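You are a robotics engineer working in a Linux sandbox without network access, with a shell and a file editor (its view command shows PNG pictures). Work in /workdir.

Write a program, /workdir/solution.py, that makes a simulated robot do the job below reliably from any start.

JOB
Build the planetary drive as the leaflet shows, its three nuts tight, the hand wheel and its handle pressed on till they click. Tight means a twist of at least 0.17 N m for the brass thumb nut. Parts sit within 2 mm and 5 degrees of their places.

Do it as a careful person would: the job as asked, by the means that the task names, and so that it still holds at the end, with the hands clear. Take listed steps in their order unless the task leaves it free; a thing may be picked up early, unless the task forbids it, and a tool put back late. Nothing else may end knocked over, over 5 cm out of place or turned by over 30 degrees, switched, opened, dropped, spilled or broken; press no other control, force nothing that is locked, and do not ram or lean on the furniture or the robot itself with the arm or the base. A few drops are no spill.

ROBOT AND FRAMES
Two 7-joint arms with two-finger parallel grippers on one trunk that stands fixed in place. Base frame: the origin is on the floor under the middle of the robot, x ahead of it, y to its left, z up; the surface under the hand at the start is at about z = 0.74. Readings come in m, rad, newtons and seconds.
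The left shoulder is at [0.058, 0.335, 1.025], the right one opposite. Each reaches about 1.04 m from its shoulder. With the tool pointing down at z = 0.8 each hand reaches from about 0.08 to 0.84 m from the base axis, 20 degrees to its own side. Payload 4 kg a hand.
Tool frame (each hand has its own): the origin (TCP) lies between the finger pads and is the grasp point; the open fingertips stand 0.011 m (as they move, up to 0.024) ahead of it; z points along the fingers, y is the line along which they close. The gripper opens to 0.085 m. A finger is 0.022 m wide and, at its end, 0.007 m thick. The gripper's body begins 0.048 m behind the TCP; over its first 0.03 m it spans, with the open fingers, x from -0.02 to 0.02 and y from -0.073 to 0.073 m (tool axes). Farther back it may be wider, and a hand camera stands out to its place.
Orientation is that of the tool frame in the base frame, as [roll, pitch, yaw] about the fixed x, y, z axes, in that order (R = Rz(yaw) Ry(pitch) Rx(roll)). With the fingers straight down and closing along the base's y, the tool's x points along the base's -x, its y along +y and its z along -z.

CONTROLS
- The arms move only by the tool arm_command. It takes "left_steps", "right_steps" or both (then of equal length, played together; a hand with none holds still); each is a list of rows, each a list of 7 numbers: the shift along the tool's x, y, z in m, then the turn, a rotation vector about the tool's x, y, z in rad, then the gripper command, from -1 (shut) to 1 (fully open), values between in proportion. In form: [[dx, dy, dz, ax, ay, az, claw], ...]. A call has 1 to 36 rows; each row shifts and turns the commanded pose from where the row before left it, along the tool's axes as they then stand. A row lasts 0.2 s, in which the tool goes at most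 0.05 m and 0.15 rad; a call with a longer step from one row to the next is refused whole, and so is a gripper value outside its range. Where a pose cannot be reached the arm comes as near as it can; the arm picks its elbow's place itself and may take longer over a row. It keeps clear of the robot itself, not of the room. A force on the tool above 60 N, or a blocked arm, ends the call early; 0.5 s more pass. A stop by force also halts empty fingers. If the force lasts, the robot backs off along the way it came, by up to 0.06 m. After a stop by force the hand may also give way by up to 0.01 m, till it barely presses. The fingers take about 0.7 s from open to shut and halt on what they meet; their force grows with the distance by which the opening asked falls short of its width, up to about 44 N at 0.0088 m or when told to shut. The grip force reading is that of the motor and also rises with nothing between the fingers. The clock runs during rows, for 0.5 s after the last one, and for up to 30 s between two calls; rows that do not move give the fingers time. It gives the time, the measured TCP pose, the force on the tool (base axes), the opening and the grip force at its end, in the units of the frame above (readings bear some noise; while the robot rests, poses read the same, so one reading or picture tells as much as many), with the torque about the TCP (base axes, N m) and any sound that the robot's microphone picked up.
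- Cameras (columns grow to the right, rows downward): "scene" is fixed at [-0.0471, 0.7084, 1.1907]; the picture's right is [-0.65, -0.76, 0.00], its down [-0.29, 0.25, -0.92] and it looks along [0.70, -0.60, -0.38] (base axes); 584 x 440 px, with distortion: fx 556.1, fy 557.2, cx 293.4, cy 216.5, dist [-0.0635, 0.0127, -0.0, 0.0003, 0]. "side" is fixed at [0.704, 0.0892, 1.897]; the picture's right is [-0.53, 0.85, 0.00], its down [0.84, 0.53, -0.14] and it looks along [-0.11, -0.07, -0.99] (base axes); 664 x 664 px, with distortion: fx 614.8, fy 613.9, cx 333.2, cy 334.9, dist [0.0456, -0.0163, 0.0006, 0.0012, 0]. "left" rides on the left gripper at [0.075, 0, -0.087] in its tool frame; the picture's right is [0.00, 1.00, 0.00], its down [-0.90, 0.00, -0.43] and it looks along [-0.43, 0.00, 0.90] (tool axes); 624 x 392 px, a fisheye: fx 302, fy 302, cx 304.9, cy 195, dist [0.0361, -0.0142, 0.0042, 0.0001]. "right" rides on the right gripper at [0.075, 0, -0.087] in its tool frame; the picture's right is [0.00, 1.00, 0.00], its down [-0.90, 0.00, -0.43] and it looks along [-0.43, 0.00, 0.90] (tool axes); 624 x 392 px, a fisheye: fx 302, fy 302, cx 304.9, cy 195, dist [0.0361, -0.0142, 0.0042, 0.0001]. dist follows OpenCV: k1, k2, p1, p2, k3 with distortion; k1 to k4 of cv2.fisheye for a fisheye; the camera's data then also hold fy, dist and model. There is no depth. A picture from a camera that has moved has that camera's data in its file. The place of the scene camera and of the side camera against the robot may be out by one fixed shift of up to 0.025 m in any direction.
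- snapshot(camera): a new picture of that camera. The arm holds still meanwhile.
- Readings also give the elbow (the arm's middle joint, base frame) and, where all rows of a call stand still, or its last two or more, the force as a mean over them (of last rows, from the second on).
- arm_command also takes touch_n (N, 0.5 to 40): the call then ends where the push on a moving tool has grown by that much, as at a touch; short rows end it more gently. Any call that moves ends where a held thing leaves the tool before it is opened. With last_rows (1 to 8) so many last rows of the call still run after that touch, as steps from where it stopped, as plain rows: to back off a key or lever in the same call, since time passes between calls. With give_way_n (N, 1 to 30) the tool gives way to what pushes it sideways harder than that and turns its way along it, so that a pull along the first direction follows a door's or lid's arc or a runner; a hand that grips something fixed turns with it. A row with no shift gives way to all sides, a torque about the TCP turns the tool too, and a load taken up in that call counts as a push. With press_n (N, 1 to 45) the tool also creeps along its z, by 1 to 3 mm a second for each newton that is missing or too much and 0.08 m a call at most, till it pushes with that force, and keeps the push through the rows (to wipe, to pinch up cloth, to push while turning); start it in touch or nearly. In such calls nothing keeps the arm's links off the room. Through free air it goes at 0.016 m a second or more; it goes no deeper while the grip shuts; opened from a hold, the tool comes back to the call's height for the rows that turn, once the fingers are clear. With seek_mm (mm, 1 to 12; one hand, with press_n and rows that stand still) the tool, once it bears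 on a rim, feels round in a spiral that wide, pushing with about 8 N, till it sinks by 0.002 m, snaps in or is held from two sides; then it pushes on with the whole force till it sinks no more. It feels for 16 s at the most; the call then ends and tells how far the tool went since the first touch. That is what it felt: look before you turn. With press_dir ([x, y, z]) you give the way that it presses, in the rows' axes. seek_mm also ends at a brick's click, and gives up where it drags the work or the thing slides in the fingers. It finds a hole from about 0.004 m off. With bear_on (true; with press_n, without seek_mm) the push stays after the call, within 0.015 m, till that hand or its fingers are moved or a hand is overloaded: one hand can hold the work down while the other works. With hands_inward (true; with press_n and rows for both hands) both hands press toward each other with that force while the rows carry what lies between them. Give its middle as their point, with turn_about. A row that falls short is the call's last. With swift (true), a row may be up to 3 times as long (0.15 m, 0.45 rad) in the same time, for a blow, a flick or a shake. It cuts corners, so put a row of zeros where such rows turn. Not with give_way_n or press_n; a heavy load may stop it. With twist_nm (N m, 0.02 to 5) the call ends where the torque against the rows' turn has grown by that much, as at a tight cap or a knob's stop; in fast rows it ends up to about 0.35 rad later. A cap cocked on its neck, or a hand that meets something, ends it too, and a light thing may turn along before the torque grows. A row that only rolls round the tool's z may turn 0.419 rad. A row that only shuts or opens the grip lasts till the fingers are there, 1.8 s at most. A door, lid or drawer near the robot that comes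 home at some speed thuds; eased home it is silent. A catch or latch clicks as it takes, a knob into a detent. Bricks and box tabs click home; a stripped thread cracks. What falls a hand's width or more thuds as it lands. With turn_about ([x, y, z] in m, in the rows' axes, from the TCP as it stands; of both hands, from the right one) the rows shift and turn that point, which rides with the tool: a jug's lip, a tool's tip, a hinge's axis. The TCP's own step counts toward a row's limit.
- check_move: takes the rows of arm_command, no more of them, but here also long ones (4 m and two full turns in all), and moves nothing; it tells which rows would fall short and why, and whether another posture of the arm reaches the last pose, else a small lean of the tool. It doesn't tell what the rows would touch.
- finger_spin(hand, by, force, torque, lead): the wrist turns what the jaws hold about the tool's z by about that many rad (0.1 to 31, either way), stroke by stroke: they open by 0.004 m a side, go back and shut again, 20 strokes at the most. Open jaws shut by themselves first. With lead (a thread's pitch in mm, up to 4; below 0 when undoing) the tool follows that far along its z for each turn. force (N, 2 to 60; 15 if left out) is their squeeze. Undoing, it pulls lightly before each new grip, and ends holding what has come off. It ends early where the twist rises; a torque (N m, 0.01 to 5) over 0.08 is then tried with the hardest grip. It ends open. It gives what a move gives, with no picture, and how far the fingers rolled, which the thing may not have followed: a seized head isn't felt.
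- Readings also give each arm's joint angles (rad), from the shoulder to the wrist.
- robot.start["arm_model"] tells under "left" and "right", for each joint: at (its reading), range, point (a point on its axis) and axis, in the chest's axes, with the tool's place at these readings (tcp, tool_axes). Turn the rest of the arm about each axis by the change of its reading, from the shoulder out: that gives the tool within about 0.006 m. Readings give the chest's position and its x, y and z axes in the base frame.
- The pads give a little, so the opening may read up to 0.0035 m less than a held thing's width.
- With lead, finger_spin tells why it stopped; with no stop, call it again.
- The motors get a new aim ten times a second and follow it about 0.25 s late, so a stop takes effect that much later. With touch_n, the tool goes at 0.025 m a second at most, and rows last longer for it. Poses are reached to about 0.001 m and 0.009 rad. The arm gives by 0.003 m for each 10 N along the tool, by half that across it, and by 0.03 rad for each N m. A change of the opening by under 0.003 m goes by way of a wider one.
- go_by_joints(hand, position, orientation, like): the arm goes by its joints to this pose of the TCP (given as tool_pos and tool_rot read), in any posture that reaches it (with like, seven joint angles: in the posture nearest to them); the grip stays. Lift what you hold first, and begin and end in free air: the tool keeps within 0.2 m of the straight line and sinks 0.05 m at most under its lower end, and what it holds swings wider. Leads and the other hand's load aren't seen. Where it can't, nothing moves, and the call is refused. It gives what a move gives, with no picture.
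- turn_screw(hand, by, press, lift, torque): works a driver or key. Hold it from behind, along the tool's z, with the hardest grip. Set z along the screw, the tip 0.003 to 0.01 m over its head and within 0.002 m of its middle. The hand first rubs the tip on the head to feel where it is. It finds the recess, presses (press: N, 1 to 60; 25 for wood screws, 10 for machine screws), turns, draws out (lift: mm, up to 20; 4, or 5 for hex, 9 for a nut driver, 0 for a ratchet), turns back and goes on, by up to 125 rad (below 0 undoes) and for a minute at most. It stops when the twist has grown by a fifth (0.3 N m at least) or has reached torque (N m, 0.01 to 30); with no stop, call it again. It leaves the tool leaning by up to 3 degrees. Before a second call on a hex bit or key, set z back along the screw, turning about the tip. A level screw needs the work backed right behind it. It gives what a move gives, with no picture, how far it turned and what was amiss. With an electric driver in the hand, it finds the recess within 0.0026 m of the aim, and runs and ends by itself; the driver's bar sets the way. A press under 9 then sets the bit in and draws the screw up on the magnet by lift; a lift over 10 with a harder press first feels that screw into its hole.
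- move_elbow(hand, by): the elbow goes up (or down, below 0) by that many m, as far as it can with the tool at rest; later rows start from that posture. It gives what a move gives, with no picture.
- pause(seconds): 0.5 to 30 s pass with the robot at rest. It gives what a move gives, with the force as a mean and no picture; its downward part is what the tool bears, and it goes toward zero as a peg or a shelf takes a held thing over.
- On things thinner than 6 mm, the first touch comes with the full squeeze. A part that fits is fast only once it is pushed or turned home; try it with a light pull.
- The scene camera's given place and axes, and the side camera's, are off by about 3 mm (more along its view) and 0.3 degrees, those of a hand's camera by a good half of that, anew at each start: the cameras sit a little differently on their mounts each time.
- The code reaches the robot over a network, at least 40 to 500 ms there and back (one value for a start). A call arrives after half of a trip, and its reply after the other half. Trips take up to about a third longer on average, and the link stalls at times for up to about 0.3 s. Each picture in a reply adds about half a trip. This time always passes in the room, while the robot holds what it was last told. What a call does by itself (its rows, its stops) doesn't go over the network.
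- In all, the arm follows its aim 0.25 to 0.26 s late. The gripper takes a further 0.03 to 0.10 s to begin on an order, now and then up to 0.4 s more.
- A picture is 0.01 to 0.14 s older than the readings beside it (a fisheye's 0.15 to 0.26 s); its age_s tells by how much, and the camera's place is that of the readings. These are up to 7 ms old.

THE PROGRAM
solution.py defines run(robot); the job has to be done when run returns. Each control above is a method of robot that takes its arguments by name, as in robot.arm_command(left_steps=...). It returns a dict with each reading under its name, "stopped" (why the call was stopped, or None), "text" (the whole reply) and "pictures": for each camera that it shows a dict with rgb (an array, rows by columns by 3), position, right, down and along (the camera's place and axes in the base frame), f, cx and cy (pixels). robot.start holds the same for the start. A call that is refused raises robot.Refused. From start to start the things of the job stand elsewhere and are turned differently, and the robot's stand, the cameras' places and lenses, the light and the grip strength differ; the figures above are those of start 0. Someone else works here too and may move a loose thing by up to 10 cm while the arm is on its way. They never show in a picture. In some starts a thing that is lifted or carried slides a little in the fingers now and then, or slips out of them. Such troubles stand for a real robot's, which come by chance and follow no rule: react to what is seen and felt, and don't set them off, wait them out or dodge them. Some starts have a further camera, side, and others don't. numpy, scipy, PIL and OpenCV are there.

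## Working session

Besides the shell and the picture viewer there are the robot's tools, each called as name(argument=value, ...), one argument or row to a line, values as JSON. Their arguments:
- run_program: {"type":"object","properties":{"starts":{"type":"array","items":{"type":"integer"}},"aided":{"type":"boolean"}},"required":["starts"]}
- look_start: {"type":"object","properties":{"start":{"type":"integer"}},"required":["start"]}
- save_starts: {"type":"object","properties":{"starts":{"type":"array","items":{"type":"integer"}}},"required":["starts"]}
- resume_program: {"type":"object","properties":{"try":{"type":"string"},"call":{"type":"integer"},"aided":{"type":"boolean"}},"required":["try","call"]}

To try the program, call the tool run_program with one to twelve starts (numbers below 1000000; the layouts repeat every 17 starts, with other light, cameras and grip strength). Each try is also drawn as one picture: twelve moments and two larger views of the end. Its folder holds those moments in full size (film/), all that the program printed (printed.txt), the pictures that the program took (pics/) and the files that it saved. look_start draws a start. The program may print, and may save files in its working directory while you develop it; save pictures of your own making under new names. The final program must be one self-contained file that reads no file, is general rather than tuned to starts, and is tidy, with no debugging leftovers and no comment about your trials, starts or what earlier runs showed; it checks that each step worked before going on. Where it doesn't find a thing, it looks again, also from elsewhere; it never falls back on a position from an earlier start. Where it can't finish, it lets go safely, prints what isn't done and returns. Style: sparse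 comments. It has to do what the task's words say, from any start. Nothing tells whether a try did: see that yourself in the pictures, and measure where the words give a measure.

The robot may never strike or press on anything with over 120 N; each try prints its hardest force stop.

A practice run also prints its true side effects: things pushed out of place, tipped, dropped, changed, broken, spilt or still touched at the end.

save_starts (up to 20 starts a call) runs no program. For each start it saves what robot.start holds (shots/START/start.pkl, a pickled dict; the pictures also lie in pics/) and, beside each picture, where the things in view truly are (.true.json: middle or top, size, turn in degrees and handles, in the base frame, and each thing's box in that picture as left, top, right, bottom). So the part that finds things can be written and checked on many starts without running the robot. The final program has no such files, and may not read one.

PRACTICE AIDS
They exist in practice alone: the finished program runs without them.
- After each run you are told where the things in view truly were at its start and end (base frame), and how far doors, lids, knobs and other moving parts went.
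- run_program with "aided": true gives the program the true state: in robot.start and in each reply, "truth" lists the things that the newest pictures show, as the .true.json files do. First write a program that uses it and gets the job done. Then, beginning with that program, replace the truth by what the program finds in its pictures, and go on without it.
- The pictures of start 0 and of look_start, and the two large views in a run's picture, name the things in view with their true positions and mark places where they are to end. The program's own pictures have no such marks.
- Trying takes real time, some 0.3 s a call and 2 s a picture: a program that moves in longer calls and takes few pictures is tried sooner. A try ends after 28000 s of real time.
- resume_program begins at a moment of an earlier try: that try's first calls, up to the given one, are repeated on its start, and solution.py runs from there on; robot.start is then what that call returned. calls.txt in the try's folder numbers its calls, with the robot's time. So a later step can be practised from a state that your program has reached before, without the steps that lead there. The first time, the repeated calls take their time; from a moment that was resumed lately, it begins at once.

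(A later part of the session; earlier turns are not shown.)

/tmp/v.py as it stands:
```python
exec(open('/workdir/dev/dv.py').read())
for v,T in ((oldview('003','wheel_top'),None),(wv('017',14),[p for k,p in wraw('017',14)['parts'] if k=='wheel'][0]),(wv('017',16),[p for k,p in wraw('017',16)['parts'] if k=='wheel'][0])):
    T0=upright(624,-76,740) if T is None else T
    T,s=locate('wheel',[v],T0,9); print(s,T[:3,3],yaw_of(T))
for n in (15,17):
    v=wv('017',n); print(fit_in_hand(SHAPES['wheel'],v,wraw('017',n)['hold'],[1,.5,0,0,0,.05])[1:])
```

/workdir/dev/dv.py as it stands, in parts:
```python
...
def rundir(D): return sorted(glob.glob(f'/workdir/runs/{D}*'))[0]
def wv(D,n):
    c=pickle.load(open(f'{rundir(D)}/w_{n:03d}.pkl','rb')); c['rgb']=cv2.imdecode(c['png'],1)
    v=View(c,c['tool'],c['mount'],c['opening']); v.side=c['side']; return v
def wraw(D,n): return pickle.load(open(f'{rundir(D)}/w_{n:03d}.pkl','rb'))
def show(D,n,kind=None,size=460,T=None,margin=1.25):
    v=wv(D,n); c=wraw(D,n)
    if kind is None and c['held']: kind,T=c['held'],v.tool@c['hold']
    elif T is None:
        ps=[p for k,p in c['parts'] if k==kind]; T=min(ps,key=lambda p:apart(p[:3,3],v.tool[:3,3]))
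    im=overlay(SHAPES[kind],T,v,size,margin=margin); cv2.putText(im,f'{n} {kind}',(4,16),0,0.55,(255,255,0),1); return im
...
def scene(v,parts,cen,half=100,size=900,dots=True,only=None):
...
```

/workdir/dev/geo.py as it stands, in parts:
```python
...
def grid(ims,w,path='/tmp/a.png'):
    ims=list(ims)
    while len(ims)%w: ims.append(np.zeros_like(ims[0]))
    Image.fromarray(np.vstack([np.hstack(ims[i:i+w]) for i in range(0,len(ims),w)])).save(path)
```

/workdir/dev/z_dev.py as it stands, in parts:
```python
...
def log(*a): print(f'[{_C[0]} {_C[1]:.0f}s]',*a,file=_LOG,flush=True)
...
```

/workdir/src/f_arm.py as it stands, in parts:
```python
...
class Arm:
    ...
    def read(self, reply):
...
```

run_program(
  starts=[102,103,104,105,106,107],
)

```text
start 102: the program ran to its end; ended at 1073 s after 608 calls; force stops 0; side effects: none; picture: runs/028_start102/film.png
truly, at the start (base frame, m): ball bearing middle [0.509, -0.032, 0.744], turned 148.0 degrees; ball bearing middle [0.714, -0.407, 0.744], turned -123.0 degrees; pulley carrier middle [0.524, 0.461, 0.758], turned 170.0 degrees; sun carrier middle [0.763, -0.18, 0.761], turned 162.0 degrees; ring gear middle [0.53, 0.215, 0.752], turned -14.0 degrees; planet gear middle [0.553, -0.172, 0.749], turned 59.0 degrees; planet gear middle [0.497, 0.077, 0.749], turned 150.0 degrees; planet gear middle [0.507, -0.287, 0.749], turned 26.0 degrees; ring gear middle [0.726, 0.253, 0.752], turned -69.0 degrees; planet gear middle [0.559, 0.098, 0.749], turned -92.0 degrees; planet gear middle [0.794, 0.051, 0.749], turned 85.0 degrees; planet gear middle [0.568, -0.364, 0.749], turned -60.0 degrees; sun gear middle [0.636, -0.25, 0.765], turned -54.0 degrees; bearing bridge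 middle [0.66, 0.44, 0.746], turned 94.0 degrees; brass thumb nut middle [0.93, -0.317, 0.747], turned 84.0 degrees; brass thumb nut middle [0.84, -0.241, 0.747], turned -47.0 degrees
truly, at the end (base frame, m): ball bearing middle [0.665, 0.04, 0.753], turned 148.0 degrees; ball bearing middle [0.666, 0.04, 0.827], turned -143.0 degrees; pulley carrier middle [0.669, 0.047, 0.769], turned 149.0 degrees; sun carrier middle [0.669, 0.047, 0.791], turned 149.0 degrees; ring gear middle [0.674, 0.04, 0.808], turned -90.0 degrees; planet gear middle [0.635, 0.041, 0.779], turned 48.0 degrees; planet gear middle [0.681, 0.066, 0.779], turned 136.0 degrees; planet gear middle [0.635, 0.041, 0.804], turned 45.0 degrees; ring gear middle [0.674, 0.041, 0.783], turned -90.0 degrees; planet gear middle [0.68, 0.014, 0.779], turned -103.0 degrees; planet gear middle [0.68, 0.015, 0.804], turned 45.0 degrees; planet gear middle [0.681, 0.066, 0.804], turned -75.0 degrees; sun gear middle [0.666, 0.04, 0.82], turned 30.0 degrees; bearing bridge middle [0.658, 0.054, 0.827], turned 30.0 degrees; brass thumb nut middle [0.634, -0.013, 0.835], turned 80.0 degrees; brass thumb nut middle [0.634, 0.094, 0.835], turned -38.0 degrees
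The drive is built.

start 103: the program ran to its end; ended at 1037 s after 545 calls; force stops 0; side effects: none; picture: runs/028_start103/film.png
truly, at the start (base frame, m): ball bearing middle [0.734, -0.114, 0.744], turned -53.0 degrees; ball bearing middle [0.31, -0.272, 0.744], turned -156.0 degrees; pulley carrier middle [0.513, 0.395, 0.758], turned 99.0 degrees; sun carrier middle [0.714, 0.002, 0.761], turned -137.0 degrees; ring gear middle [0.516, 0.198, 0.752], turned 117.0 degrees; planet gear middle [0.8, -0.314, 0.749], turned -35.0 degrees; planet gear middle [0.797, -0.072, 0.749], turned 168.0 degrees; planet gear middle [0.569, -0.217, 0.749], turned -111.0 degrees; ring gear middle [0.729, 0.186, 0.752], turned -102.0 degrees; planet gear middle [0.48, -0.018, 0.749], turned 116.0 degrees; planet gear middle [0.503, -0.163, 0.749], turned 71.0 degrees; planet gear middle [0.706, -0.393, 0.749], turned 117.0 degrees; sun gear middle [0.679, -0.144, 0.765], turned 158.0 degrees; bearing bridge middle [0.816, 0.367, 0.746], turned -72.0 degrees; brass thumb nut middle [0.375, -0.273, 0.747], turned 55.0 degrees; brass thumb nut middle [0.918, -0.31, 0.747], turned 64.0 degrees
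truly, at the end (base frame, m): ball bearing middle [0.615, -0.009, 0.827], turned -60.0 degrees; pulley carrier middle [0.618, -0.016, 0.769], turned 32.0 degrees; sun carrier middle [0.607, -0.01, 0.791], turned -89.0 degrees; ring gear middle [0.611, -0.017, 0.808], turned 150.0 degrees; planet gear middle [0.585, -0.01, 0.804], turned -73.0 degrees; planet gear middle [0.63, -0.036, 0.804], turned -135.0 degrees; planet gear middle [0.63, -0.035, 0.779], turned -166.0 degrees; ring gear middle [0.624, -0.009, 0.783], turned -90.0 degrees; planet gear middle [0.629, 0.017, 0.779], turned 105.0 degrees; planet gear middle [0.585, -0.01, 0.779], turned 44.0 degrees; planet gear middle [0.63, 0.016, 0.804], turned 136.0 degrees; sun gear middle [0.615, -0.009, 0.82], turned 149.0 degrees; bearing bridge middle [0.631, -0.009, 0.827], turned -90.0 degrees; brass thumb nut middle [0.584, 0.044, 0.835], turned 79.0 degrees; brass thumb nut middle [0.584, -0.063, 0.835], turned 44.0 degrees; brass thumb nut middle [0.677, -0.01, 0.835], turned -40.0 degrees
The drive is built.

start 104: the program ran to its end; ended at 1017 s after 605 calls; force stops 0; side effects: none; picture: runs/028_start104/film.png
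truly, at the start (base frame, m): ball bearing middle [0.589, -0.197, 0.744], turned 8.0 degrees; ball bearing middle [0.733, -0.198, 0.744], turned -12.0 degrees; pulley carrier middle [0.625, 0.462, 0.758], turned 67.0 degrees; sun carrier middle [0.528, 0.057, 0.761], turned -144.0 degrees; ring gear middle [0.501, 0.265, 0.752], turned 156.0 degrees; planet gear middle [0.645, -0.141, 0.749], turned -173.0 degrees; planet gear middle [0.538, -0.025, 0.749], turned 86.0 degrees; planet gear middle [0.807, -0.026, 0.749], turned 60.0 degrees; ring gear middle [0.735, 0.264, 0.752], turned 74.0 degrees; planet gear middle [0.762, 0.089, 0.749], turned 151.0 degrees; planet gear middle [0.822, 0.085, 0.749], turned -78.0 degrees; planet gear middle [0.633, -0.061, 0.749], turned -55.0 degrees; sun gear middle [0.745, -0.123, 0.765], turned 4.0 degrees; bearing bridge middle [0.768, 0.427, 0.746], turned -93.0 degrees; brass thumb nut middle [0.929, -0.265, 0.747], turned -153.0 degrees; brass thumb nut middle [0.496, -0.097, 0.747], turned 145.0 degrees
truly, at the end (base frame, m): ball bearing middle [0.666, 0.04, 0.827], turned 2.0 degrees; ball bearing middle [0.665, 0.04, 0.753], turned -15.0 degrees; pulley carrier middle [0.669, 0.034, 0.769], turned 29.0 degrees; sun carrier middle [0.658, 0.04, 0.791], turned -91.0 degrees; ring gear middle [0.66, 0.033, 0.783], turned 150.0 degrees; planet gear middle [0.68, 0.066, 0.804], turned -165.0 degrees; planet gear middle [0.68, 0.066, 0.779], turned 77.0 degrees; planet gear middle [0.68, 0.014, 0.804], turned 105.0 degrees; ring gear middle [0.661, 0.047, 0.808], turned 30.0 degrees; planet gear middle [0.68, 0.014, 0.779], turned 75.0 degrees; planet gear middle [0.635, 0.04, 0.804], turned -133.0 degrees; planet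 gear middle [0.635, 0.041, 0.779], turned -75.0 degrees; sun gear middle [0.666, 0.04, 0.82], turned 31.0 degrees; bearing bridge middle [0.681, 0.041, 0.827], turned -90.0 degrees; brass thumb nut middle [0.634, -0.013, 0.835], turned -173.0 degrees; brass thumb nut middle [0.727, 0.04, 0.835], turned 98.0 degrees
The drive is built.

start 105: the program ran to its end; ended at 1036 s after 606 calls; force stops 0; side effects: none; picture: runs/028_start105/film.png
truly, at the start (base frame, m): ball bearing middle [0.488, -0.233, 0.744], turned -73.0 degrees; ball bearing middle [0.691, -0.114, 0.744], turned -151.0 degrees; pulley carrier middle [0.469, 0.441, 0.758], turned -80.0 degrees; sun carrier middle [0.454, -0.147, 0.761], turned 131.0 degrees; ring gear middle [0.471, 0.241, 0.752], turned 171.0 degrees; planet gear middle [0.724, 0.037, 0.749], turned -167.0 degrees; planet gear middle [0.491, 0.02, 0.749], turned -65.0 degrees; planet gear middle [0.375, -0.3, 0.749], turned -173.0 degrees; ring gear middle [0.65, 0.177, 0.752], turned -20.0 degrees; planet gear middle [0.649, -0.294, 0.749], turned 13.0 degrees; planet gear middle [0.467, -0.331, 0.749], turned -174.0 degrees; planet gear middle [0.59, -0.374, 0.749], turned -106.0 degrees; sun gear middle [0.711, -0.188, 0.765], turned -26.0 degrees; bearing bridge middle [0.892, 0.294, 0.746], turned -37.0 degrees; brass thumb nut middle [0.571, -0.319, 0.747], turned 46.0 degrees; brass thumb nut middle [0.706, -0.306, 0.747], turned -36.0 degrees
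truly, at the end (base frame, m): ball bearing middle [0.615, -0.01, 0.827], turned -76.0 degrees; ball bearing middle [0.615, -0.01, 0.753], turned -153.0 degrees; pulley carrier middle [0.607, -0.01, 0.769], turned -88.0 degrees; sun carrier middle [0.619, -0.016, 0.791], turned 31.0 degrees; ring gear middle [0.611, -0.017, 0.783], turned 150.0 degrees; planet gear middle [0.63, -0.035, 0.804], turned -108.0 degrees; planet gear middle [0.629, 0.017, 0.779], turned -76.0 degrees; planet gear middle [0.585, -0.01, 0.804], turned -104.0 degrees; ring gear middle [0.61, -0.003, 0.808], turned 30.0 degrees; planet gear middle [0.63, -0.036, 0.779], turned 133.0 degrees; planet gear middle [0.629, 0.017, 0.804], turned -75.0 degrees; planet gear middle [0.584, -0.01, 0.779], turned -76.0 degrees; sun gear middle [0.615, -0.01, 0.82], turned 154.0 degrees; bearing bridge middle [0.631, -0.01, 0.827], turned -90.0 degrees; brass thumb nut middle [0.584, 0.044, 0.835], turned 43.0 degrees; brass thumb nut middle [0.677, -0.01, 0.835], turned -53.0 degrees
planet: the planet does not mesh
bridge: the left hand was stopped: stopped in row 2 (left hand): the held thing left the tool; the commanded pose is now the measured one
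The drive is built.

start 106: the program ran to its end; ended at 980 s after 595 calls; force stops 0; side effects: none; picture: runs/028_start106/film.png
truly, at the start (base frame, m): ball bearing middle [0.362, -0.08, 0.744], turned -177.0 degrees; ball bearing middle [0.411, -0.202, 0.744], turned 69.0 degrees; pulley carrier middle [0.471, 0.373, 0.758], turned 141.0 degrees; sun carrier middle [0.682, -0.037, 0.761], turned 88.0 degrees; ring gear middle [0.463, 0.222, 0.752], turned -42.0 degrees; planet gear middle [0.588, -0.078, 0.749], turned -110.0 degrees; planet gear middle [0.733, 0.14, 0.749], turned -113.0 degrees; planet gear middle [0.606, -0.233, 0.749], turned -71.0 degrees; ring gear middle [0.669, 0.294, 0.752], turned -95.0 degrees; planet gear middle [0.428, 0.06, 0.749], turned 149.0 degrees; planet gear middle [0.6, -0.016, 0.749], turned -72.0 degrees; planet gear middle [0.759, -0.131, 0.749], turned -164.0 degrees; sun gear middle [0.587, -0.172, 0.765], turned 177.0 degrees; bearing bridge middle [0.689, 0.461, 0.746], turned -170.0 degrees; brass thumb nut middle [0.673, -0.149, 0.747], turned -166.0 degrees; brass thumb nut middle [0.474, -0.357, 0.747], turned 169.0 degrees
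truly, at the end (base frame, m): ball bearing middle [0.615, 0.09, 0.753], turned -176.0 degrees; ball bearing middle [0.615, 0.09, 0.827], turned 72.0 degrees; pulley carrier middle [0.619, 0.096, 0.769], turned 150.0 degrees; sun carrier middle [0.619, 0.097, 0.791], turned 150.0 degrees; ring gear middle [0.624, 0.089, 0.808], turned -90.0 degrees; planet gear middle [0.63, 0.064, 0.779], turned -105.0 degrees; planet gear middle [0.63, 0.116, 0.804], turned -46.0 degrees; planet gear middle [0.585, 0.09, 0.804], turned -75.0 degrees; ring gear middle [0.623, 0.09, 0.783], turned -90.0 degrees; planet gear middle [0.631, 0.116, 0.779], turned 137.0 degrees; planet gear middle [0.586, 0.09, 0.779], turned -104.0 degrees; planet gear middle [0.63, 0.064, 0.804], turned -107.0 degrees; sun gear middle [0.615, 0.09, 0.82], turned -147.0 degrees; bearing bridge middle [0.607, 0.076, 0.827], turned 150.0 degrees; brass thumb nut middle [0.584, 0.144, 0.835], turned 171.0 degrees; brass thumb nut middle [0.584, 0.036, 0.835], turned -171.0 degrees
planet: the planet is not where it was
The drive is built.

start 107: the program ran to its end; ended at 1203 s after 600 calls; force stops 0; side effects: none; picture: runs/028_start107/film.png
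truly, at the start (base frame, m): ball bearing middle [0.568, -0.121, 0.744], turned -93.0 degrees; ball bearing middle [0.412, -0.041, 0.744], turned -52.0 degrees; pulley carrier middle [0.407, 0.164, 0.758], turned 31.0 degrees; sun carrier middle [0.423, -0.257, 0.761], turned -152.0 degrees; ring gear middle [0.757, 0.362, 0.752], turned -1.0 degrees; planet gear middle [0.557, 0.158, 0.749], turned 178.0 degrees; planet gear middle [0.499, 0.069, 0.749], turned 104.0 degrees; planet gear middle [0.594, -0.397, 0.749], turned 25.0 degrees; ring gear middle [0.727, 0.163, 0.752], turned 83.0 degrees; planet gear middle [0.736, -0.045, 0.749], turned -28.0 degrees; planet gear middle [0.476, -0.096, 0.749], turned 134.0 degrees; planet gear middle [0.738, -0.165, 0.749], turned -59.0 degrees; sun gear middle [0.59, -0.313, 0.765], turned 14.0 degrees; bearing bridge middle [0.574, 0.34, 0.746], turned 33.0 degrees; brass thumb nut middle [0.792, -0.096, 0.747], turned 75.0 degrees; brass thumb nut middle [0.718, -0.307, 0.747], turned 78.0 degrees
truly, at the end (base frame, m): ball bearing middle [0.615, -0.01, 0.753], turned -93.0 degrees; ball bearing middle [0.615, -0.01, 0.827], turned -48.0 degrees; pulley carrier middle [0.619, -0.017, 0.769], turned 30.0 degrees; sun carrier middle [0.608, -0.01, 0.791], turned -89.0 degrees; ring gear middle [0.611, -0.002, 0.808], turned 30.0 degrees; planet gear middle [0.63, -0.036, 0.779], turned 166.0 degrees; planet gear middle [0.63, 0.016, 0.779], turned 75.0 degrees; planet gear middle [0.585, -0.01, 0.804], turned -18.0 degrees; ring gear middle [0.611, -0.003, 0.783], turned 30.0 degrees; planet gear middle [0.631, -0.036, 0.804], turned -15.0 degrees; planet gear middle [0.585, -0.01, 0.779], turned 106.0 degrees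; planet gear middle [0.63, 0.016, 0.804], turned -46.0 degrees; sun gear middle [0.615, -0.01, 0.82], turned 35.0 degrees; bearing bridge middle [0.606, 0.004, 0.827], turned 30.0 degrees; brass thumb nut middle [0.584, -0.063, 0.835], turned 56.0 degrees; brass thumb nut middle [0.677, -0.01, 0.835], turned 61.0 degrees
planet: the planet is not where it was
wheel: the wheel cannot be brought to its place in this grip
The drive is built.
```

View /workdir/runs/028_start107/film.png

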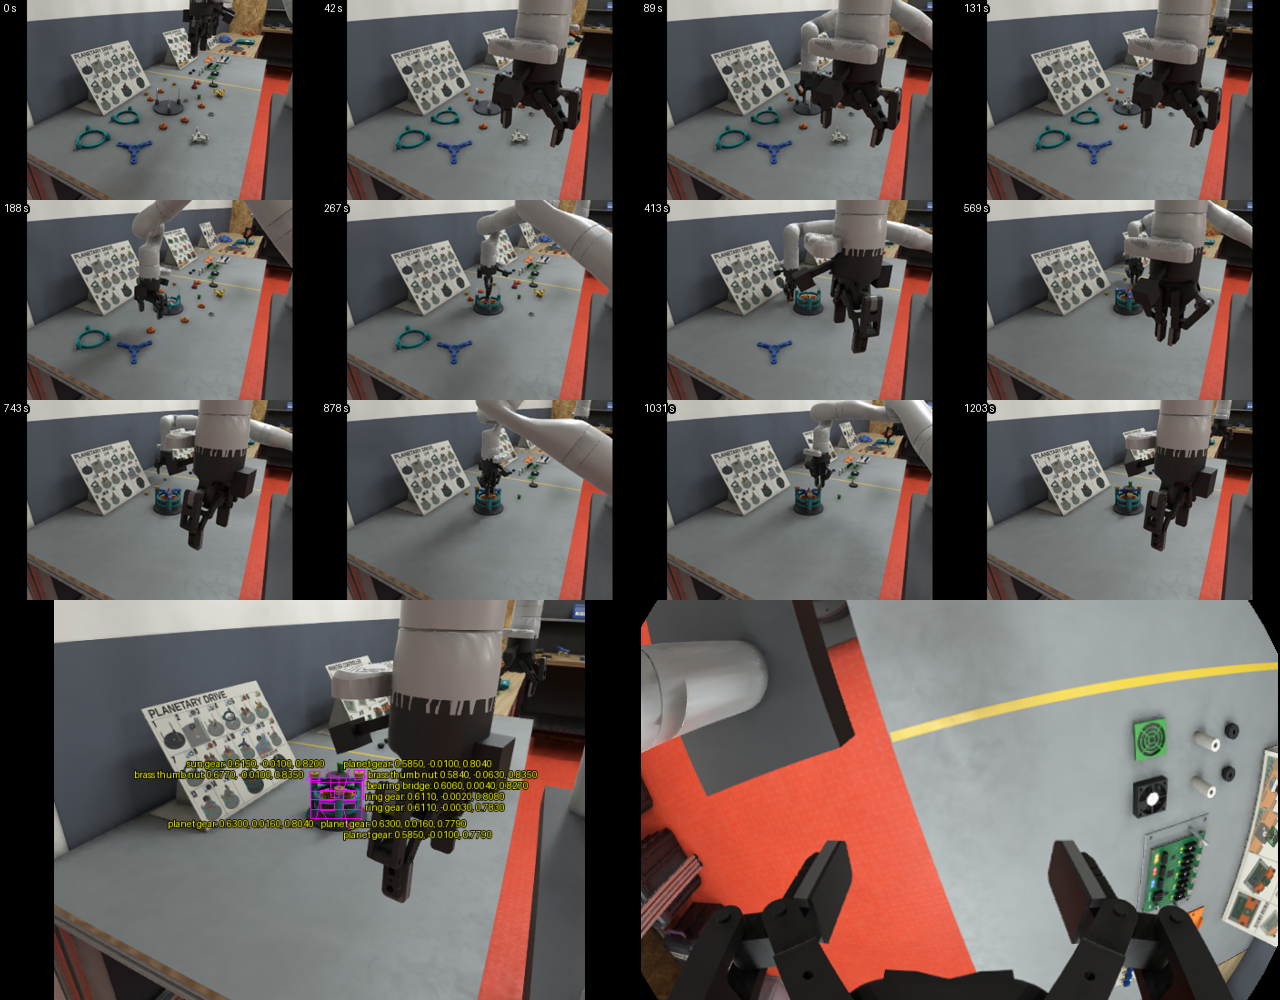

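```bash
cd /workdir; ls runs/028_start107 | grep -v '^w_\|^state_'; ls runs/028_start107/film; for s in 105 106 107; do echo "--- $s"; grep -B14 -A14 TROUBLE runs/028_start$s/log.txt | grep -v '(look' | cut -c1-210; done
```

```text
calls.txt
film
film.png
log.txt
pics
printed.txt
solution.py
00_0s.png
01_42s.png
02_89s.png
03_131s.png
04_188s.png
05_267s.png
06_413s.png
07_569s.png
08_743s.png
09_878s.png
10_1031s.png
11_1203s.png
--- 105
[80 133s]   seen planet [-1.1 -0.3  0. ] score 0.60 colour 1.00
[84 138s]   gripped 15.2 err [ 0.6 -0.4 -0.6] F [-0.2  0.1 -0.8]
[87 142s]   hold fixed [-0.2  0.6  0. ] [0.  0.  0.1] 0.48; moved [-0.2  0.7  0. ] [-0. -0. -0.] 0.48; free [ 0.2  0.6 -0.7] [ 0.  -0.  -0.1] 0.50;
[90 144s]   over seat: yaw 2.61 lean 0 miss 0.23 [ 0.1  -0.09 20.42] rot [0.4 0.2 0.4] F [-0.4  0.  -0.2] w 15.2
[91 146s]    ! arm_command ['stopped in row 1 (left hand): touch']
[91 146s]   lowered [0.77 0.96 9.11] rot [ 0.5 -0.2  0.3] F [0.4 0.8 0.5] w 15.2
[93 148s]    ! arm_command ['stopped in row 1 (left hand): touch']
[93 148s]   lowered [ 0.63 -0.47  9.51] rot [-0.1 -0.1  7.4] F [1.3 0.7 2.1] w 15.2
[97 151s]    ! arm_command ['stopped in row 1 (left hand): touch']
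[97 151s]   lowered [-0.26  0.02  9.01] rot [ 0.  -0.  -7.4] F [-1.  -0.6  0.1] w 14.8
[100 154s]    ! arm_command ['stopped in row 1 (left hand): touch']
[100 154s]   lowered [0.7  0.62 9.91] rot [ 0.1  0.  15. ] F [-0.1  2.3  1.9] w 14.8
[100 154s] TROUBLE the planet does not mesh
[102 155s]    ! check_move ['every row is in reach']
[102 155s] set down at [455.   0. 740.] needed 0 limit 58 wound 3.3
[104 160s]    ! arm_command ['stopped in row 1 (left hand): touch']
[104 160s]   down [1.7 0.5 0.1] stopped in row 1 (left hand): the force on the tool changed by as much as was asked; the commanded pose now lies on the row's line, as far along as the tool got [0.768, 0.806, 0.
[114 175s]   carrier by 9.4 to 9.5 score 0.61
[114 175s]   seen ring [0.4 0.1 0. ] score 0.65 colour 1.00
[114 175s]   seen planet [-0.  -0.5  0. ] score 0.66 colour 1.00
[114 175s]   seen nut [-0.2 -0.4  0. ] score 0.69 colour 1.00
[114 175s] direct [2.3, 2.3, 2.3, 1.4, 0.5, 2.3]
[114 175s] pick planet left [457.   0. 740.] yaw -0.52 lean 0
--
[291 398s]   carrier to 47.9
[301 418s]   built sun [-0.2   0.46 -0.22] yaw -0.1 score 0.51
[301 418s]   carrier by 2.9 to 2.2 score 0.49
[301 418s]   planets [0.57 0.6  0.6 ]
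[301 418s]   carrier to 0.3
[301 418s] STATE 12 call 301
[301 418s] ===== 12 bridge
[301 418s] direct [4.9]
[301 418s] pick bridge left [883. 281. 740.] yaw 3.02 lean 12
[303 424s]   seen bridge [-1.  -0.1  0. ] score 0.60 colour 1.00
[308 429s]   gripped 9.8 err [-1.   0.8 -0.3] F [-0.6  0.7 -0.1]
[310 431s]    ! arm_command ['stopped in row 2 (left hand): the held thing left the tool; the commanded pose is now the measured one']
[310 431s] TROUBLE the left hand was stopped: stopped in row 2 (left hand): the held thing left the tool; the commanded pose is now the measured one
[320 449s]     stray bridge misfit 0.11 tilt 0 at [879. 282. 743.] low -0.1 score 0.67
[320 449s]     stray bridge misfit 0.13 tilt 179 at [879. 282. 744.] low -5.8 score 0.62
[320 449s]     stray bridge misfit 0.11 tilt 0 at [879. 282. 743.] low -0.1 score 0.67
[320 449s]     stray bridge misfit 0.11 tilt 0 at [879. 282. 743.] low -0.1 score 0.67
[320 449s]     stray bridge misfit 2.12 tilt 176 at [879. 282. 743.] low -10.1 score 0.12
[320 449s]     stray bridge misfit 2.12 tilt 176 at [879. 282. 743.] low -9.2 score 0.12
--- 106
[79 124s]   gripped 18.2 err [-0.5 -0.8 -0.1] F [-0.1  1.1  0.9]
[82 128s]   hold fixed [-0.2  0.4  0. ] [0. 0. 0.] 0.74; moved [-0.2  0.4  0. ] [0. 0. 0.] 0.74; free [-0.2  0.4  0. ] [-0.  -0.2 -0. ] 0.75;
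[88 133s]   over seat: yaw 4.71 lean 0 miss 0.97 [ 0.7  -0.11 68.5 ] rot [ 0.4 -0.  -0.2] F [ 0.1  0.  -0.9] w 18.2
[89 137s]   lowered [-0.16  0.07 -0.05] rot [ 0.4 -0.2 -0.1] F [1.9 1.  7.3] w 18.2
[94 143s]   built ring [-0.51  0.25  0.11] yaw -0.1 score 0.68
[94 143s]   carrier by -0.1 to 0.1 score 0.60
[94 143s] STATE 03 call 94
[94 143s] ===== 3 planet
[94 143s] direct [1.2, 1.2, 1.2, 1.3, 3.0, 3.0]
[94 143s] pick planet left [588. -78. 740.] yaw 4.11 lean 0
[96 146s]   seen planet [-9.1  3.1  0. ] score 0.03 colour 0.00
[96 146s] TROUBLE the planet is not where it was
[105 160s]   seen sun carrier [ 0.1 -0.8  0. ] score 0.56 colour 1.00
[105 160s]   seen planet [1.1 1.5 0. ] score 0.01 colour 0.00
[105 160s]   seen planet [ 0.  -0.6  0. ] score 0.61 colour 1.00
[105 160s]   seen planet [-0.3  0.4  0. ] score 0.69 colour 1.00
[105 160s]   seen sun [ 0.3 -0.   0. ] score 0.58 colour 1.00
[105 160s]   seen nut [-0.5 -0.3  0. ] score 0.70 colour 1.00
[105 160s]     stray planet misfit 0.05 tilt 0 at [544. -47. 747.] low 0.8 score 0.68
[105 160s]     stray planet misfit 0.05 tilt 1 at [544. -47. 747.] low 0.8 score 0.68
[105 160s]     stray planet misfit 0.14 tilt 177 at [543. -47. 753.] low 0.5 score 0.44
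[105 160s]     stray planet misfit 0.05 tilt 15 at [543. -46. 748.] low -1.6 score 0.37
--- 107
[76 142s]   gripped 18.2 err [-0.7  0.4 -0.3] F [0.  0.5 0.5]
[79 146s]   hold fixed [-0.   0.4  0. ] [0.  0.  0.2] 0.77; moved [-0.   0.4  0. ] [0.  0.  0.2] 0.77; free [-0.   0.3 -0.2] [ 0.  -0.1  0.1] 0.79;
[80 148s]   over seat: yaw 3.67 lean 0 miss 0.26 [ 0.03 -0.11 66.81] rot [-0.1  0.1 -0.1] F [ 0.4  0.5 -0.6] w 18.2
[81 152s]   lowered [ 0.83 -0.41  0.41] rot [-0.1  0.1 -0.1] F [-3.   1.4  8.6] w 18.2
[85 158s]   built ring [0.45 0.   0.3 ] yaw -0.0 score 0.72
[85 158s]   carrier by 0.1 to 0.4 score 0.68
[85 158s] STATE 03 call 85
[85 158s] ===== 3 planet
[85 158s] direct [0.8, 2.2, 0.8, 0.8, 3.1, 2.2]
[85 158s] pick planet left [557. 157. 740.] yaw 3.36 lean 0
[87 161s]   seen planet [-8.  -0.4  0. ] score 0.01 colour 0.00
[87 161s] TROUBLE the planet is not where it was
[96 178s]   seen bridge [0.  0.2 0. ] score 0.69 colour 1.00
[96 178s]   seen planet [0.3 8.9 0. ] score 0.02 colour 0.00
[96 178s]   seen planet [-0.3  0.1  0. ] score 0.69 colour 0.97
[96 178s]     stray planet misfit 0.05 tilt 0 at [588. 204. 746.] low -0.3 score 0.68
[96 178s]     stray planet misfit 0.05 tilt 0 at [588. 204. 746.] low -0.3 score 0.68
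[96 178s]     stray planet misfit 0.08 tilt 13 at [589. 203. 750.] low 0.9 score 0.35
[96 178s]     stray planet misfit 0.13 tilt 178 at [588. 204. 752.] low -0.4 score 0.46
[96 178s]     stray planet misfit 0.05 tilt 0 at [588. 204. 746.] low -0.3 score 0.68
[96 178s]     stray planet misfit 0.06 tilt 0 at [588. 204. 746.] low -0.2 score 0.68
[96 178s]     stray planet misfit 0.06 tilt 178 at [588. 204. 744.] low -8.4 score 0.65
--
[525 1062s]   stroke at 0.72 tool -2.2 w 23.3 F [-0.1  0.8  1.5]
[530 1076s]    ! arm_command ['stopped in row 11 (left hand): the torque grew by the amount asked; the commanded pose is now the measured one']
[530 1076s]   stroke at 0.10 tool -1.0 w 23.1 F [ 0.   1.7 -0.5]
[535 1094s]    ! finger_spin ['fingers rolled: 0.175', 'strokes: 2', 'stopped: the twist at the wrist rose to the torque asked for']
[535 1094s]   tight at 0.10
[538 1098s]   built nut [-0.2  -0.6   0.66] yaw 0.0 score 0.62
[538 1098s] STATE 17 call 538
[538 1098s] ===== 17 wheel
[538 1098s] direct [2.1]
[538 1098s] pick wheel right [ 497. -402.  740.] yaw -4.03 lean 0
[541 1106s]   seen wheel [ 0.5 -0.9  0. ] score 0.54 colour 1.00
[545 1112s]   gripped 54.0 err [-0.8 -0.3  0.8] F [-0.1  0.1 -0.1]
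[546 1114s] TROUBLE the wheel cannot be brought to its place in this grip
[548 1115s]    ! check_move ['every row is in reach']
[548 1115s] set down at [455.   0. 740.] needed 0 limit 58 wound 4.9
[550 1121s]   down [-1.1  0.7  0.1] None [1.086, 0.906, 0.661, 1.623, -0.696, 0.862, -1.187]
[560 1140s] direct [0.4]
[560 1140s] pick wheel right [454.   1. 740.] yaw -0.25 lean 0
[562 1144s]   seen wheel [-0.9  1.   0. ] score 0.49 colour 1.00
[566 1151s]   gripped 53.8 err [-1.1 -0.8  0.2] F [0.1 0.7 0.1]
[569 1156s]   hold fixed [ 0.1  0.2 -0. ] [-0.  -0.  -0.7] 0.35; moved [-0.1  0.  -0. ] [-0.  -0.  -2.7] 0.39; free [ 0.4 -0.  -0.6] [ 0.  -0.9 -3. ] 0.43;
```

```bash
cd /workdir; cat dev/dv.py dev/v.py; for s in 102 103 104 105 106 107; do echo "--- $s"; sed -n '/===== 17/,$p' runs/028_start$s/log.txt | grep -v '(look\|direct\|STATE\|check_move' | cut -c1-190; done
```

```text
import sys,glob,pickle; sys.path.insert(0,'/workdir/dev')
for f in sorted(glob.glob('/workdir/src/[a-e]_*.py')): exec(open(f).read())
from PIL import Image
from geo import grid
def _mount():
    a=np.array([-np.sin(0.4446),0,np.cos(0.4446)]); r=np.array([0,1.,0])
    return frame([75.2,0,-87.4],np.array([r,np.cross(a,r),a]).T)
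MOUNT0=_mount()
def camT(c): return frame(np.array(c['position'])*1000,Rotation.from_matrix(np.array([c['right'],c['down'],c['along']]).T).as_matrix())
def pk(D,t): return pickle.load(open(glob.glob(f'/workdir/runs/{D}*/v_{t}.pkl')[0],'rb'))
def oldview(D,t,mount=None,src='cam'):
    c=pk(D,t)
    tool=camT(c)@inverse(MOUNT0) if src=='cam' else frame(c['p']*1000,c['R'])
    return View(c,tool,MOUNT0 if mount is None else mount,c.get('w',0.085)*1000)
def overlay(shape,T,v,size=420,others=(),margin=1.15):
    p,d=visible_edges(shape,T,v,others)
    uv=v.project(apply(T,p)) if len(p) else v.project(T[None,:3,3])
    lo,hi=uv.min(0),uv.max(0); c=(lo+hi)/2; h=max((hi-lo).max()/2*margin+3,20); s=size/(2*h)
    M=np.array([[s,0,size/2-s*c[0]],[0,s,size/2-s*c[1]]])
    im=cv2.warpAffine(v.rgb,M,(size,size),flags=cv2.INTER_CUBIC)
    im=((im/255.)**0.8*255).astype(np.uint8)
    for q in uv*s+M[:,2]: cv2.circle(im,(int(q[0]*16),int(q[1]*16)),14,(255,0,255),-1,cv2.LINE_AA,4)
    return im
def rundir(D): return sorted(glob.glob(f'/workdir/runs/{D}*'))[0]
def wv(D,n):
    c=pickle.load(open(f'{rundir(D)}/w_{n:03d}.pkl','rb')); c['rgb']=cv2.imdecode(c['png'],1)
    v=View(c,c['tool'],c['mount'],c['opening']); v.side=c['side']; return v
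def wraw(D,n): return pickle.load(open(f'{rundir(D)}/w_{n:03d}.pkl','rb'))
def show(D,n,kind=None,size=460,T=None,margin=1.25):
    v=wv(D,n); c=wraw(D,n)
    if kind is None and c['held']: kind,T=c['held'],v.tool@c['hold']
    elif T is None:
        ps=[p for k,p in c['parts'] if k==kind]; T=min(ps,key=lambda p:apart(p[:3,3],v.tool[:3,3]))
    im=overlay(SHAPES[kind],T,v,size,margin=margin); cv2.putText(im,f'{n} {kind}',(4,16),0,0.55,(255,255,0),1); return im
def state(D,k): return pickle.load(open(rundir(D)+f'/state_{k:02d}.pkl','rb'))
def scene(v,parts,cen,half=100,size=900,dots=True,only=None):
    uv0=v.project(np.array(cen,float)[None])[0]; s=size/(2*half)
    M=np.array([[s,0,size/2-s*uv0[0]],[0,s,size/2-s*uv0[1]]])
    im=cv2.warpAffine(v.rgb,M,(size,size),flags=cv2.INTER_CUBIC); im=((im/255.)**0.8*255).astype(np.uint8)
    for j,(k,P) in enumerate(parts if dots else []):
        if only and k not in only: continue
        p,d=visible_edges(SHAPES[k],P,v,[(SHAPES[a],b) for i,(a,b) in enumerate(parts) if i!=j])
        if len(p):
            for q in v.project(apply(P,p))*s+M[:,2]: cv2.circle(im,(int(q[0]*16),int(q[1]*16)),18,(255,0,255),-1,cv2.LINE_AA,4)
    return im
exec(open('/workdir/dev/dv.py').read())
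D=sys.argv[1]
grid([wv(D,int(n)).rgb for n in sys.argv[2:]],2)
--- 102
[570 1019s] ===== 17 wheel
[570 1019s] pick wheel left [624. -76. 740.] yaw 2.14 lean 0
[572 1021s]   seen wheel [-0.2  0.3  0. ] score 0.44 colour 1.00
[576 1026s]   gripped 53.1 err [-0.1 -0.2 -0.3] F [-0.3 -0.1  0.7]
[579 1030s]   hold fixed [0.1 0.2 0. ] [ 0.  -0.  -3.2] 0.31; moved [0.1 0.2 0. ] [ 0.  -0.  -3.3] 0.31; free [ 0.5  0.2 -1.1] [ 0.1 -1.3 -3.1] 0.43;
[580 1032s]   over seat: yaw 2.10 lean 1 miss 0.47 [-0.42 -0.11 12.39] rot [-0.  -0.1 -0.1] F [ 0.1  0.3 -0.2] w 53.1
[581 1033s]    ! arm_command ['heard: snap', 'stopped in row 1 (left hand): touch']
[581 1033s]   lowered [ 0.94 -0.63 -0.21] rot [-0.1 -0.   0. ] F [-0.4  1.1  1.5] w 53.1
[585 1037s]   built wheel [ 0.6  -0.36  1.13] yaw 0.8 score 0.48
[585 1037s] ===== 18 handle
[585 1037s] pick handle right [ 703. -104.  740.] yaw -4.45 lean 0
[588 1046s]   seen handle [-0.5  0.3  0. ] score 0.55 colour 1.00
[592 1051s]   gripped 18.7 err [-0.1  0.4  1.4] F [-0.3  0.3 -0.6]
[595 1054s]   hold fixed [-0.6 -0.4 -0. ] [0. 0. 0.] 0.42; moved [-0.6 -0.4 -0. ] [ 0. -0.  0.] 0.42; free [-0.3 -0.4 -0.4] [-0.   0.3 -0. ] 0.42;
[601 1060s]   over seat: yaw -4.45 lean 0 miss 1.37 [ 0.6  -1.21 19.19] rot [-0.1  0.1  0.2] F [ 0.4  0.3 -0.1] w 18.7
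[602 1062s]    ! arm_command ['heard: snap', 'stopped in row 1 (right hand): touch']
[602 1062s]   lowered [ 0.77  0.21 -0.71] rot [ 0.1 -0.2  0.2] F [-0.4 -0.1 -0.2] w 18.7
[606 1066s]   built handle [ 0.12 -0.18  0.71] yaw 0.0 score 0.62
--- 103
[508 976s] ===== 17 wheel
[508 976s] pick wheel right [ 594. -403.  740.] yaw -4.57 lean 0
[511 984s]   seen wheel [-0.8 -0.1  0. ] score 0.48 colour 1.00
[516 991s]   gripped 53.6 err [ 1.2 -0.9  0.8] F [-0.3  1.   2.5]
[519 997s]   hold fixed [ 0.3 -0.1 -0. ] [ 0.   0.  -0.5] 0.44; moved [ 0.3 -0.1 -0. ] [-0.   0.  -0.5] 0.44; free [ 0.7 -0.1 -0.9] [-0.  -0.5 -0.6] 0.48;
[520 999s]   over seat: yaw -2.11 lean 0 miss 0.26 [-0.08  0.01 10.27] rot [0.  0.1 0.5] F [-0.1  0.3 -0.9] w 53.6
[521 1001s]    ! arm_command ['heard: snap', 'stopped in row 1 (right hand): touch']
[521 1001s]   lowered [ 0.14  0.93 -0.54] rot [ 0.3 -0.2  0.5] F [0.2 0.6 0.7] w 53.6
[525 1005s]   built wheel [0.15 0.76 1.08] yaw 1.6 score 0.47
[525 1005s] ===== 18 handle
[525 1005s] pick handle right [ 469. -255.  740.] yaw -2.09 lean 0
[527 1009s]   seen handle [-0.2  0.5  0. ] score 0.65 colour 0.76
[531 1015s]   gripped 19.0 err [-0.6 -0.5  0. ] F [ 0.1 -1.   1. ]
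[534 1020s]   hold fixed [-0.3 -0.1  0. ] [0. 0. 0.] 0.50; moved [-0.4 -0.1  0. ] [0. 0. 0.] 0.50; free [-0.4 -0.1 -0.2] [ 0.  -0.9 -0. ] 0.51;
[538 1024s]   over seat: yaw -2.09 lean 0 miss 0.43 [-0.41 -0.08 17.47] rot [0.3 0.4 0.4] F [ 0.   0.3 -0.7] w 19.0
[539 1026s]    ! arm_command ['heard: snap', 'stopped in row 1 (right hand): touch']
[539 1026s]   lowered [ 0.07  0.25 -0.23] rot [0.3 0.1 0.4] F [-0.1 -1.   2. ] w 19.0
[543 1031s]   built handle [-0.32  0.16  0.28] yaw 0.0 score 0.55
--- 104
[573 968s] ===== 17 wheel
[573 968s] pick wheel right [ 534. -418.  740.] yaw -4.51 lean 0
[576 974s]   seen wheel [-0.1  1.   0. ] score 0.39 colour 1.00
[580 980s]   gripped 53.4 err [-0.7 -0.3 -0.1] F [-0.2  0.2 -0.6]
[583 986s]   hold fixed [-0.3 -0.3  0. ] [-0.  -0.  -2.6] 0.23; moved [-0.2 -0.3  0. ] [-0.  -0.  -2.8] 0.23; free [ 0.9 -0.3 -2. ] [-0.  -0.1 -2.5] 0.41;
[584 987s]   over seat: yaw -3.40 lean 0 miss 0.48 [ 0.31  0.17 13.1 ] rot [ 0.2  0.1 -0.1] F [ 0.4 -0.5  1.3] w 53.4
[585 989s]    ! arm_command ['heard: snap', 'stopped in row 1 (right hand): touch']
[585 989s]   lowered [0.36 0.51 0.91] rot [ 0.1 -0.  -0.1] F [ 0.5 -0.6  1.1] w 53.4
[589 993s]   built wheel [0.74 0.22 1.9 ] yaw 2.0 score 0.48
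[589 993s] ===== 18 handle
[589 993s] pick handle right [565. -89. 740.] yaw -3.4 lean 0
[591 996s]   seen handle [-0.7  0.5  0. ] score 0.53 colour 0.99
[595 1001s]   gripped 18.7 err [-0.2  0.  -0.2] F [ 0.2 -0.7 -0.3]
[598 1004s]   hold fixed [-0.3 -0.2  0. ] [ 0. -0.  0.] 0.45; moved [-0.3 -0.3  0. ] [-0. -0. -0.] 0.45; free [ 0.1 -0.2 -0.7] [-0.  -0.3  0. ] 0.48;
[599 1006s]   over seat: yaw -3.40 lean 0 miss 0.03 [-0.    0.03 18.02] rot [-0.1 -0.1 -0.1] F [0.5 0.  0.1] w 18.7
[600 1007s]    ! arm_command ['heard: snap']
[600 1007s]   lowered [ 0.58 -0.46 -0.77] rot [ 0.1 -0.4 -0.1] F [-1.1 -1.7 10.3] w 18.7
[604 1012s]   built handle [ 0.47 -0.29  0.27] yaw 0.0 score 0.51
--- 105
[569 984s] ===== 17 wheel
[569 984s] pick wheel right [ 696. -385.  740.] yaw -4.62 lean 0
[572 992s]   seen wheel [-0.8 -0.2  0. ] score 0.45 colour 1.00
[577 998s]   gripped 53.4 err [-0.3  0.8 -1.3] F [ 0.1  1.  -0.4]
[581 1005s]   hold fixed [-0.1  0.4 -0. ] [ 0.   0.  -3.6] 0.36; moved [-0.1  0.4 -0. ] [ 0.   0.  -3.7] 0.36; free [ 0.7  0.2 -1.2] [ 0.1 -0.3 -3.7] 0.46;
[582 1006s]   over seat: yaw -3.68 lean 1 miss 0.29 [-0.25 -0.15 11.37] rot [ 0.  -0.1  0.3] F [-0.6 -0.3 -0.6] w 53.4
[583 1008s]    ! arm_command ['heard: snap', 'stopped in row 1 (right hand): touch']
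[583 1008s]   lowered [ 0.55 -0.15  0.37] rot [ 0.  -0.1  0.3] F [-0.6  1.   0.9] w 53.4
[587 1012s]   built wheel [ 0.21 -0.15  1.12] yaw 2.7 score 0.52
[587 1012s] ===== 18 handle
[587 1012s] pick handle right [ 541. -149.  740.] yaw -4.19 lean 0
[589 1014s]   seen handle [-0.4  0.2  0. ] score 0.55 colour 1.00
[593 1019s]   gripped 18.9 err [-0.6  0.3  0.5] F [ 0.2 -0.5  0.9]
[596 1022s]   hold fixed [-0.2  0.1  0. ] [ 0. -0.  0.] 0.42; moved [-0.2  0.2  0. ] [0. 0. 0.] 0.43; free [ 0.2  0.2 -0.7] [ 0.  -0.5 -0. ] 0.46;
[599 1025s]   over seat: yaw -4.18 lean 0 miss 0.41 [ 0.02  0.41 18.32] rot [-0.   0.   0.3] F [1.  0.6 0. ] w 18.9
[600 1027s]    ! arm_command ['heard: snap', 'stopped in row 1 (right hand): touch']
[600 1027s]   lowered [ 1.22 -0.19 -0.78] rot [-0.   0.   0.3] F [-0.5  0.2  1. ] w 18.9
[604 1031s]   built handle [-0.01 -0.74  0.65] yaw 0.0 score 0.60
--- 106
[559 924s] ===== 17 wheel
[559 924s] pick wheel right [ 712. -318.  740.] yaw -3.79 lean 0
[562 931s]   seen wheel [-0.3 -0.2  0. ] score 0.48 colour 1.00
[566 936s]   gripped 53.9 err [-0.5 -0.5 -0.7] F [ 0.  -0.2  0.4]
[570 943s]   hold fixed [ 0.1 -0.4  0. ] [ 0. -0. -5.] 0.35; moved [ 0.1 -0.4  0. ] [-0.   0.  14.9] 0.35; free [ 0.5 -0.4 -0.5] [ 0.  -0.6 -5. ] 0.38;
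[571 944s]   over seat: yaw -4.46 lean 0 miss 0.36 [-0.09 -0.34 11.07] rot [-0.1 -0.2 -0. ] F [ 0.8  0.1 -0.1] w 53.9
[572 946s]    ! arm_command ['heard: snap']
[572 946s]   lowered [ 0.73 -0.53 -0.83] rot [-0.1 -0.3  0.1] F [-2.2 -2.  10. ] w 53.9
[576 950s]   built wheel [ 0.62 -1.11  0.89] yaw 2.2 score 0.37
[576 950s] ===== 18 handle
[576 950s] pick handle right [ 825. -230.  740.] yaw -3.4 lean 9
[579 955s]   seen handle [-1.1  0.   0. ] score 0.60 colour 0.90
[583 960s]   gripped 19.1 err [-1.1  0.5 -0.7] F [ 0.3 -0.1  0. ]
[587 966s]   hold fixed [ 0.3 -0.4  0. ] [-0.  0.  0.] 0.43; moved [ 0.3 -0.4  0.1] [-0. -0. -0.] 0.44; free [ 0.3 -0.4 -0.1] [ 0.  -0.4  0. ] 0.44;
[588 967s]   over seat: yaw -3.39 lean 9 miss 0.49 [ 0.36 -0.02 16.37] rot [-0.   0.  -0.1] F [0.5 0.4 0. ] w 19.1
[589 969s]    ! arm_command ['heard: snap', 'stopped in row 1 (right hand): touch']
[589 969s]   lowered [ 1.03 -0.87 -0.62] rot [-0.1 -0.1 -0.1] F [-0.8 -1.6  2. ] w 19.1
[593 973s]   built handle [ 0.04 -0.12  0.44] yaw 0.0 score 0.47
--- 107
[538 1098s] ===== 17 wheel
[538 1098s] pick wheel right [ 497. -402.  740.] yaw -4.03 lean 0
[541 1106s]   seen wheel [ 0.5 -0.9  0. ] score 0.54 colour 1.00
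[545 1112s]   gripped 54.0 err [-0.8 -0.3  0.8] F [-0.1  0.1 -0.1]
[546 1114s] TROUBLE the wheel cannot be brought to its place in this grip
[548 1115s] set down at [455.   0. 740.] needed 0 limit 58 wound 4.9
[550 1121s]   down [-1.1  0.7  0.1] None [1.086, 0.906, 0.661, 1.623, -0.696, 0.862, -1.187]
[560 1140s] pick wheel right [454.   1. 740.] yaw -0.25 lean 0
[562 1144s]   seen wheel [-0.9  1.   0. ] score 0.49 colour 1.00
[566 1151s]   gripped 53.8 err [-1.1 -0.8  0.2] F [0.1 0.7 0.1]
[569 1156s]   hold fixed [ 0.1  0.2 -0. ] [-0.  -0.  -0.7] 0.35; moved [-0.1  0.  -0. ] [-0.  -0.  -2.7] 0.39; free [ 0.4 -0.  -0.6] [ 0.  -0.9 -3. ] 0.43;
[575 1163s]   over seat: yaw -0.79 lean 0 miss 0.57 [-0.22  0.53 11.82] rot [-0.1 -0.4  0.2] F [0.  0.2 0. ] w 53.8
[576 1165s]    ! arm_command ['heard: snap', 'stopped in row 1 (right hand): touch']
[576 1165s]   lowered [-0.35  0.66 -0.78] rot [-0.1 -0.3  0.1] F [ 0.1 -0.9  0.8] w 53.8
[580 1170s]   built wheel [-1.13  0.92  1.01] yaw 5.1 score 0.50
[580 1170s] ===== 18 handle
[580 1170s] pick handle right [ 517. -184.  740.] yaw -0.79 lean 0
[582 1174s]   seen handle [-0.  -0.4  0. ] score 0.60 colour 1.00
[586 1180s]   gripped 18.3 err [-0.4 -0.7 -0.1] F [ 0.4 -0.5  0. ]
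[589 1185s]   hold fixed [ 0.2 -0.   0. ] [ 0.  0. -0.] 0.57; moved [ 0.2 -0.   0. ] [-0. -0.  0.] 0.57; free [ 0.1 -0.   0.2] [-0.  -0.1 -0. ] 0.57;
[593 1190s]   over seat: yaw -0.79 lean 0 miss 0.33 [-0.15 -0.29 17.81] rot [-0.3  0.3  0.3] F [-0.2  0.1  0.4] w 18.3
[594 1192s]    ! arm_command ['heard: snap', 'stopped in row 1 (right hand): touch']
[594 1192s]   lowered [ 0.51 -0.34 -0.29] rot [-0.   0.1  0.5] F [-0.9 -0.5  1.1] w 18.3
[598 1197s]   built handle [-0.31  0.03  0.09] yaw 0.0 score 0.60
```

```bash
cd /workdir; cat > /tmp/w1.py <<'E'
exec(open('/workdir/dev/dv.py').read())
import re
ims=[]
for s in (102,104,107):
    D=f'028_start{s}'
    L=open(rundir(D)+'/log.txt').read()
    L=L[L.index('===== 17'):]
    ns=[int(n) for n in re.findall(r'\(look (\d+)',L)]
    n_seen,n_hold,n_built,n_last=ns[-6],ns[-5],ns[-4],ns[-1]
    print(ns)
    c=wraw(D,n_hold)
    W=[p for k,p in c['parts'] if k=='wheel'][0]
    ims.append(show(D,n_seen,'wheel',320,T=W)); ims.append(show(D,n_hold,None,320))
    W=[p for k,p in wraw(D,n_last)['parts'] if k=='wheel'][0]
    ims.append(show(D,n_built,'wheel',320,T=W))
    ims.append(scene(wv(D,n_last),[],W[:3,3],110,320))
grid(ims,4)
E
python /tmp/w1.py
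```

```text
[74, 75, 76, 77, 78, 79]
[76, 77, 78, 79, 80, 81]
[82, 83, 84, 85, 86, 87, 88, 89, 90, 91, 92]
```

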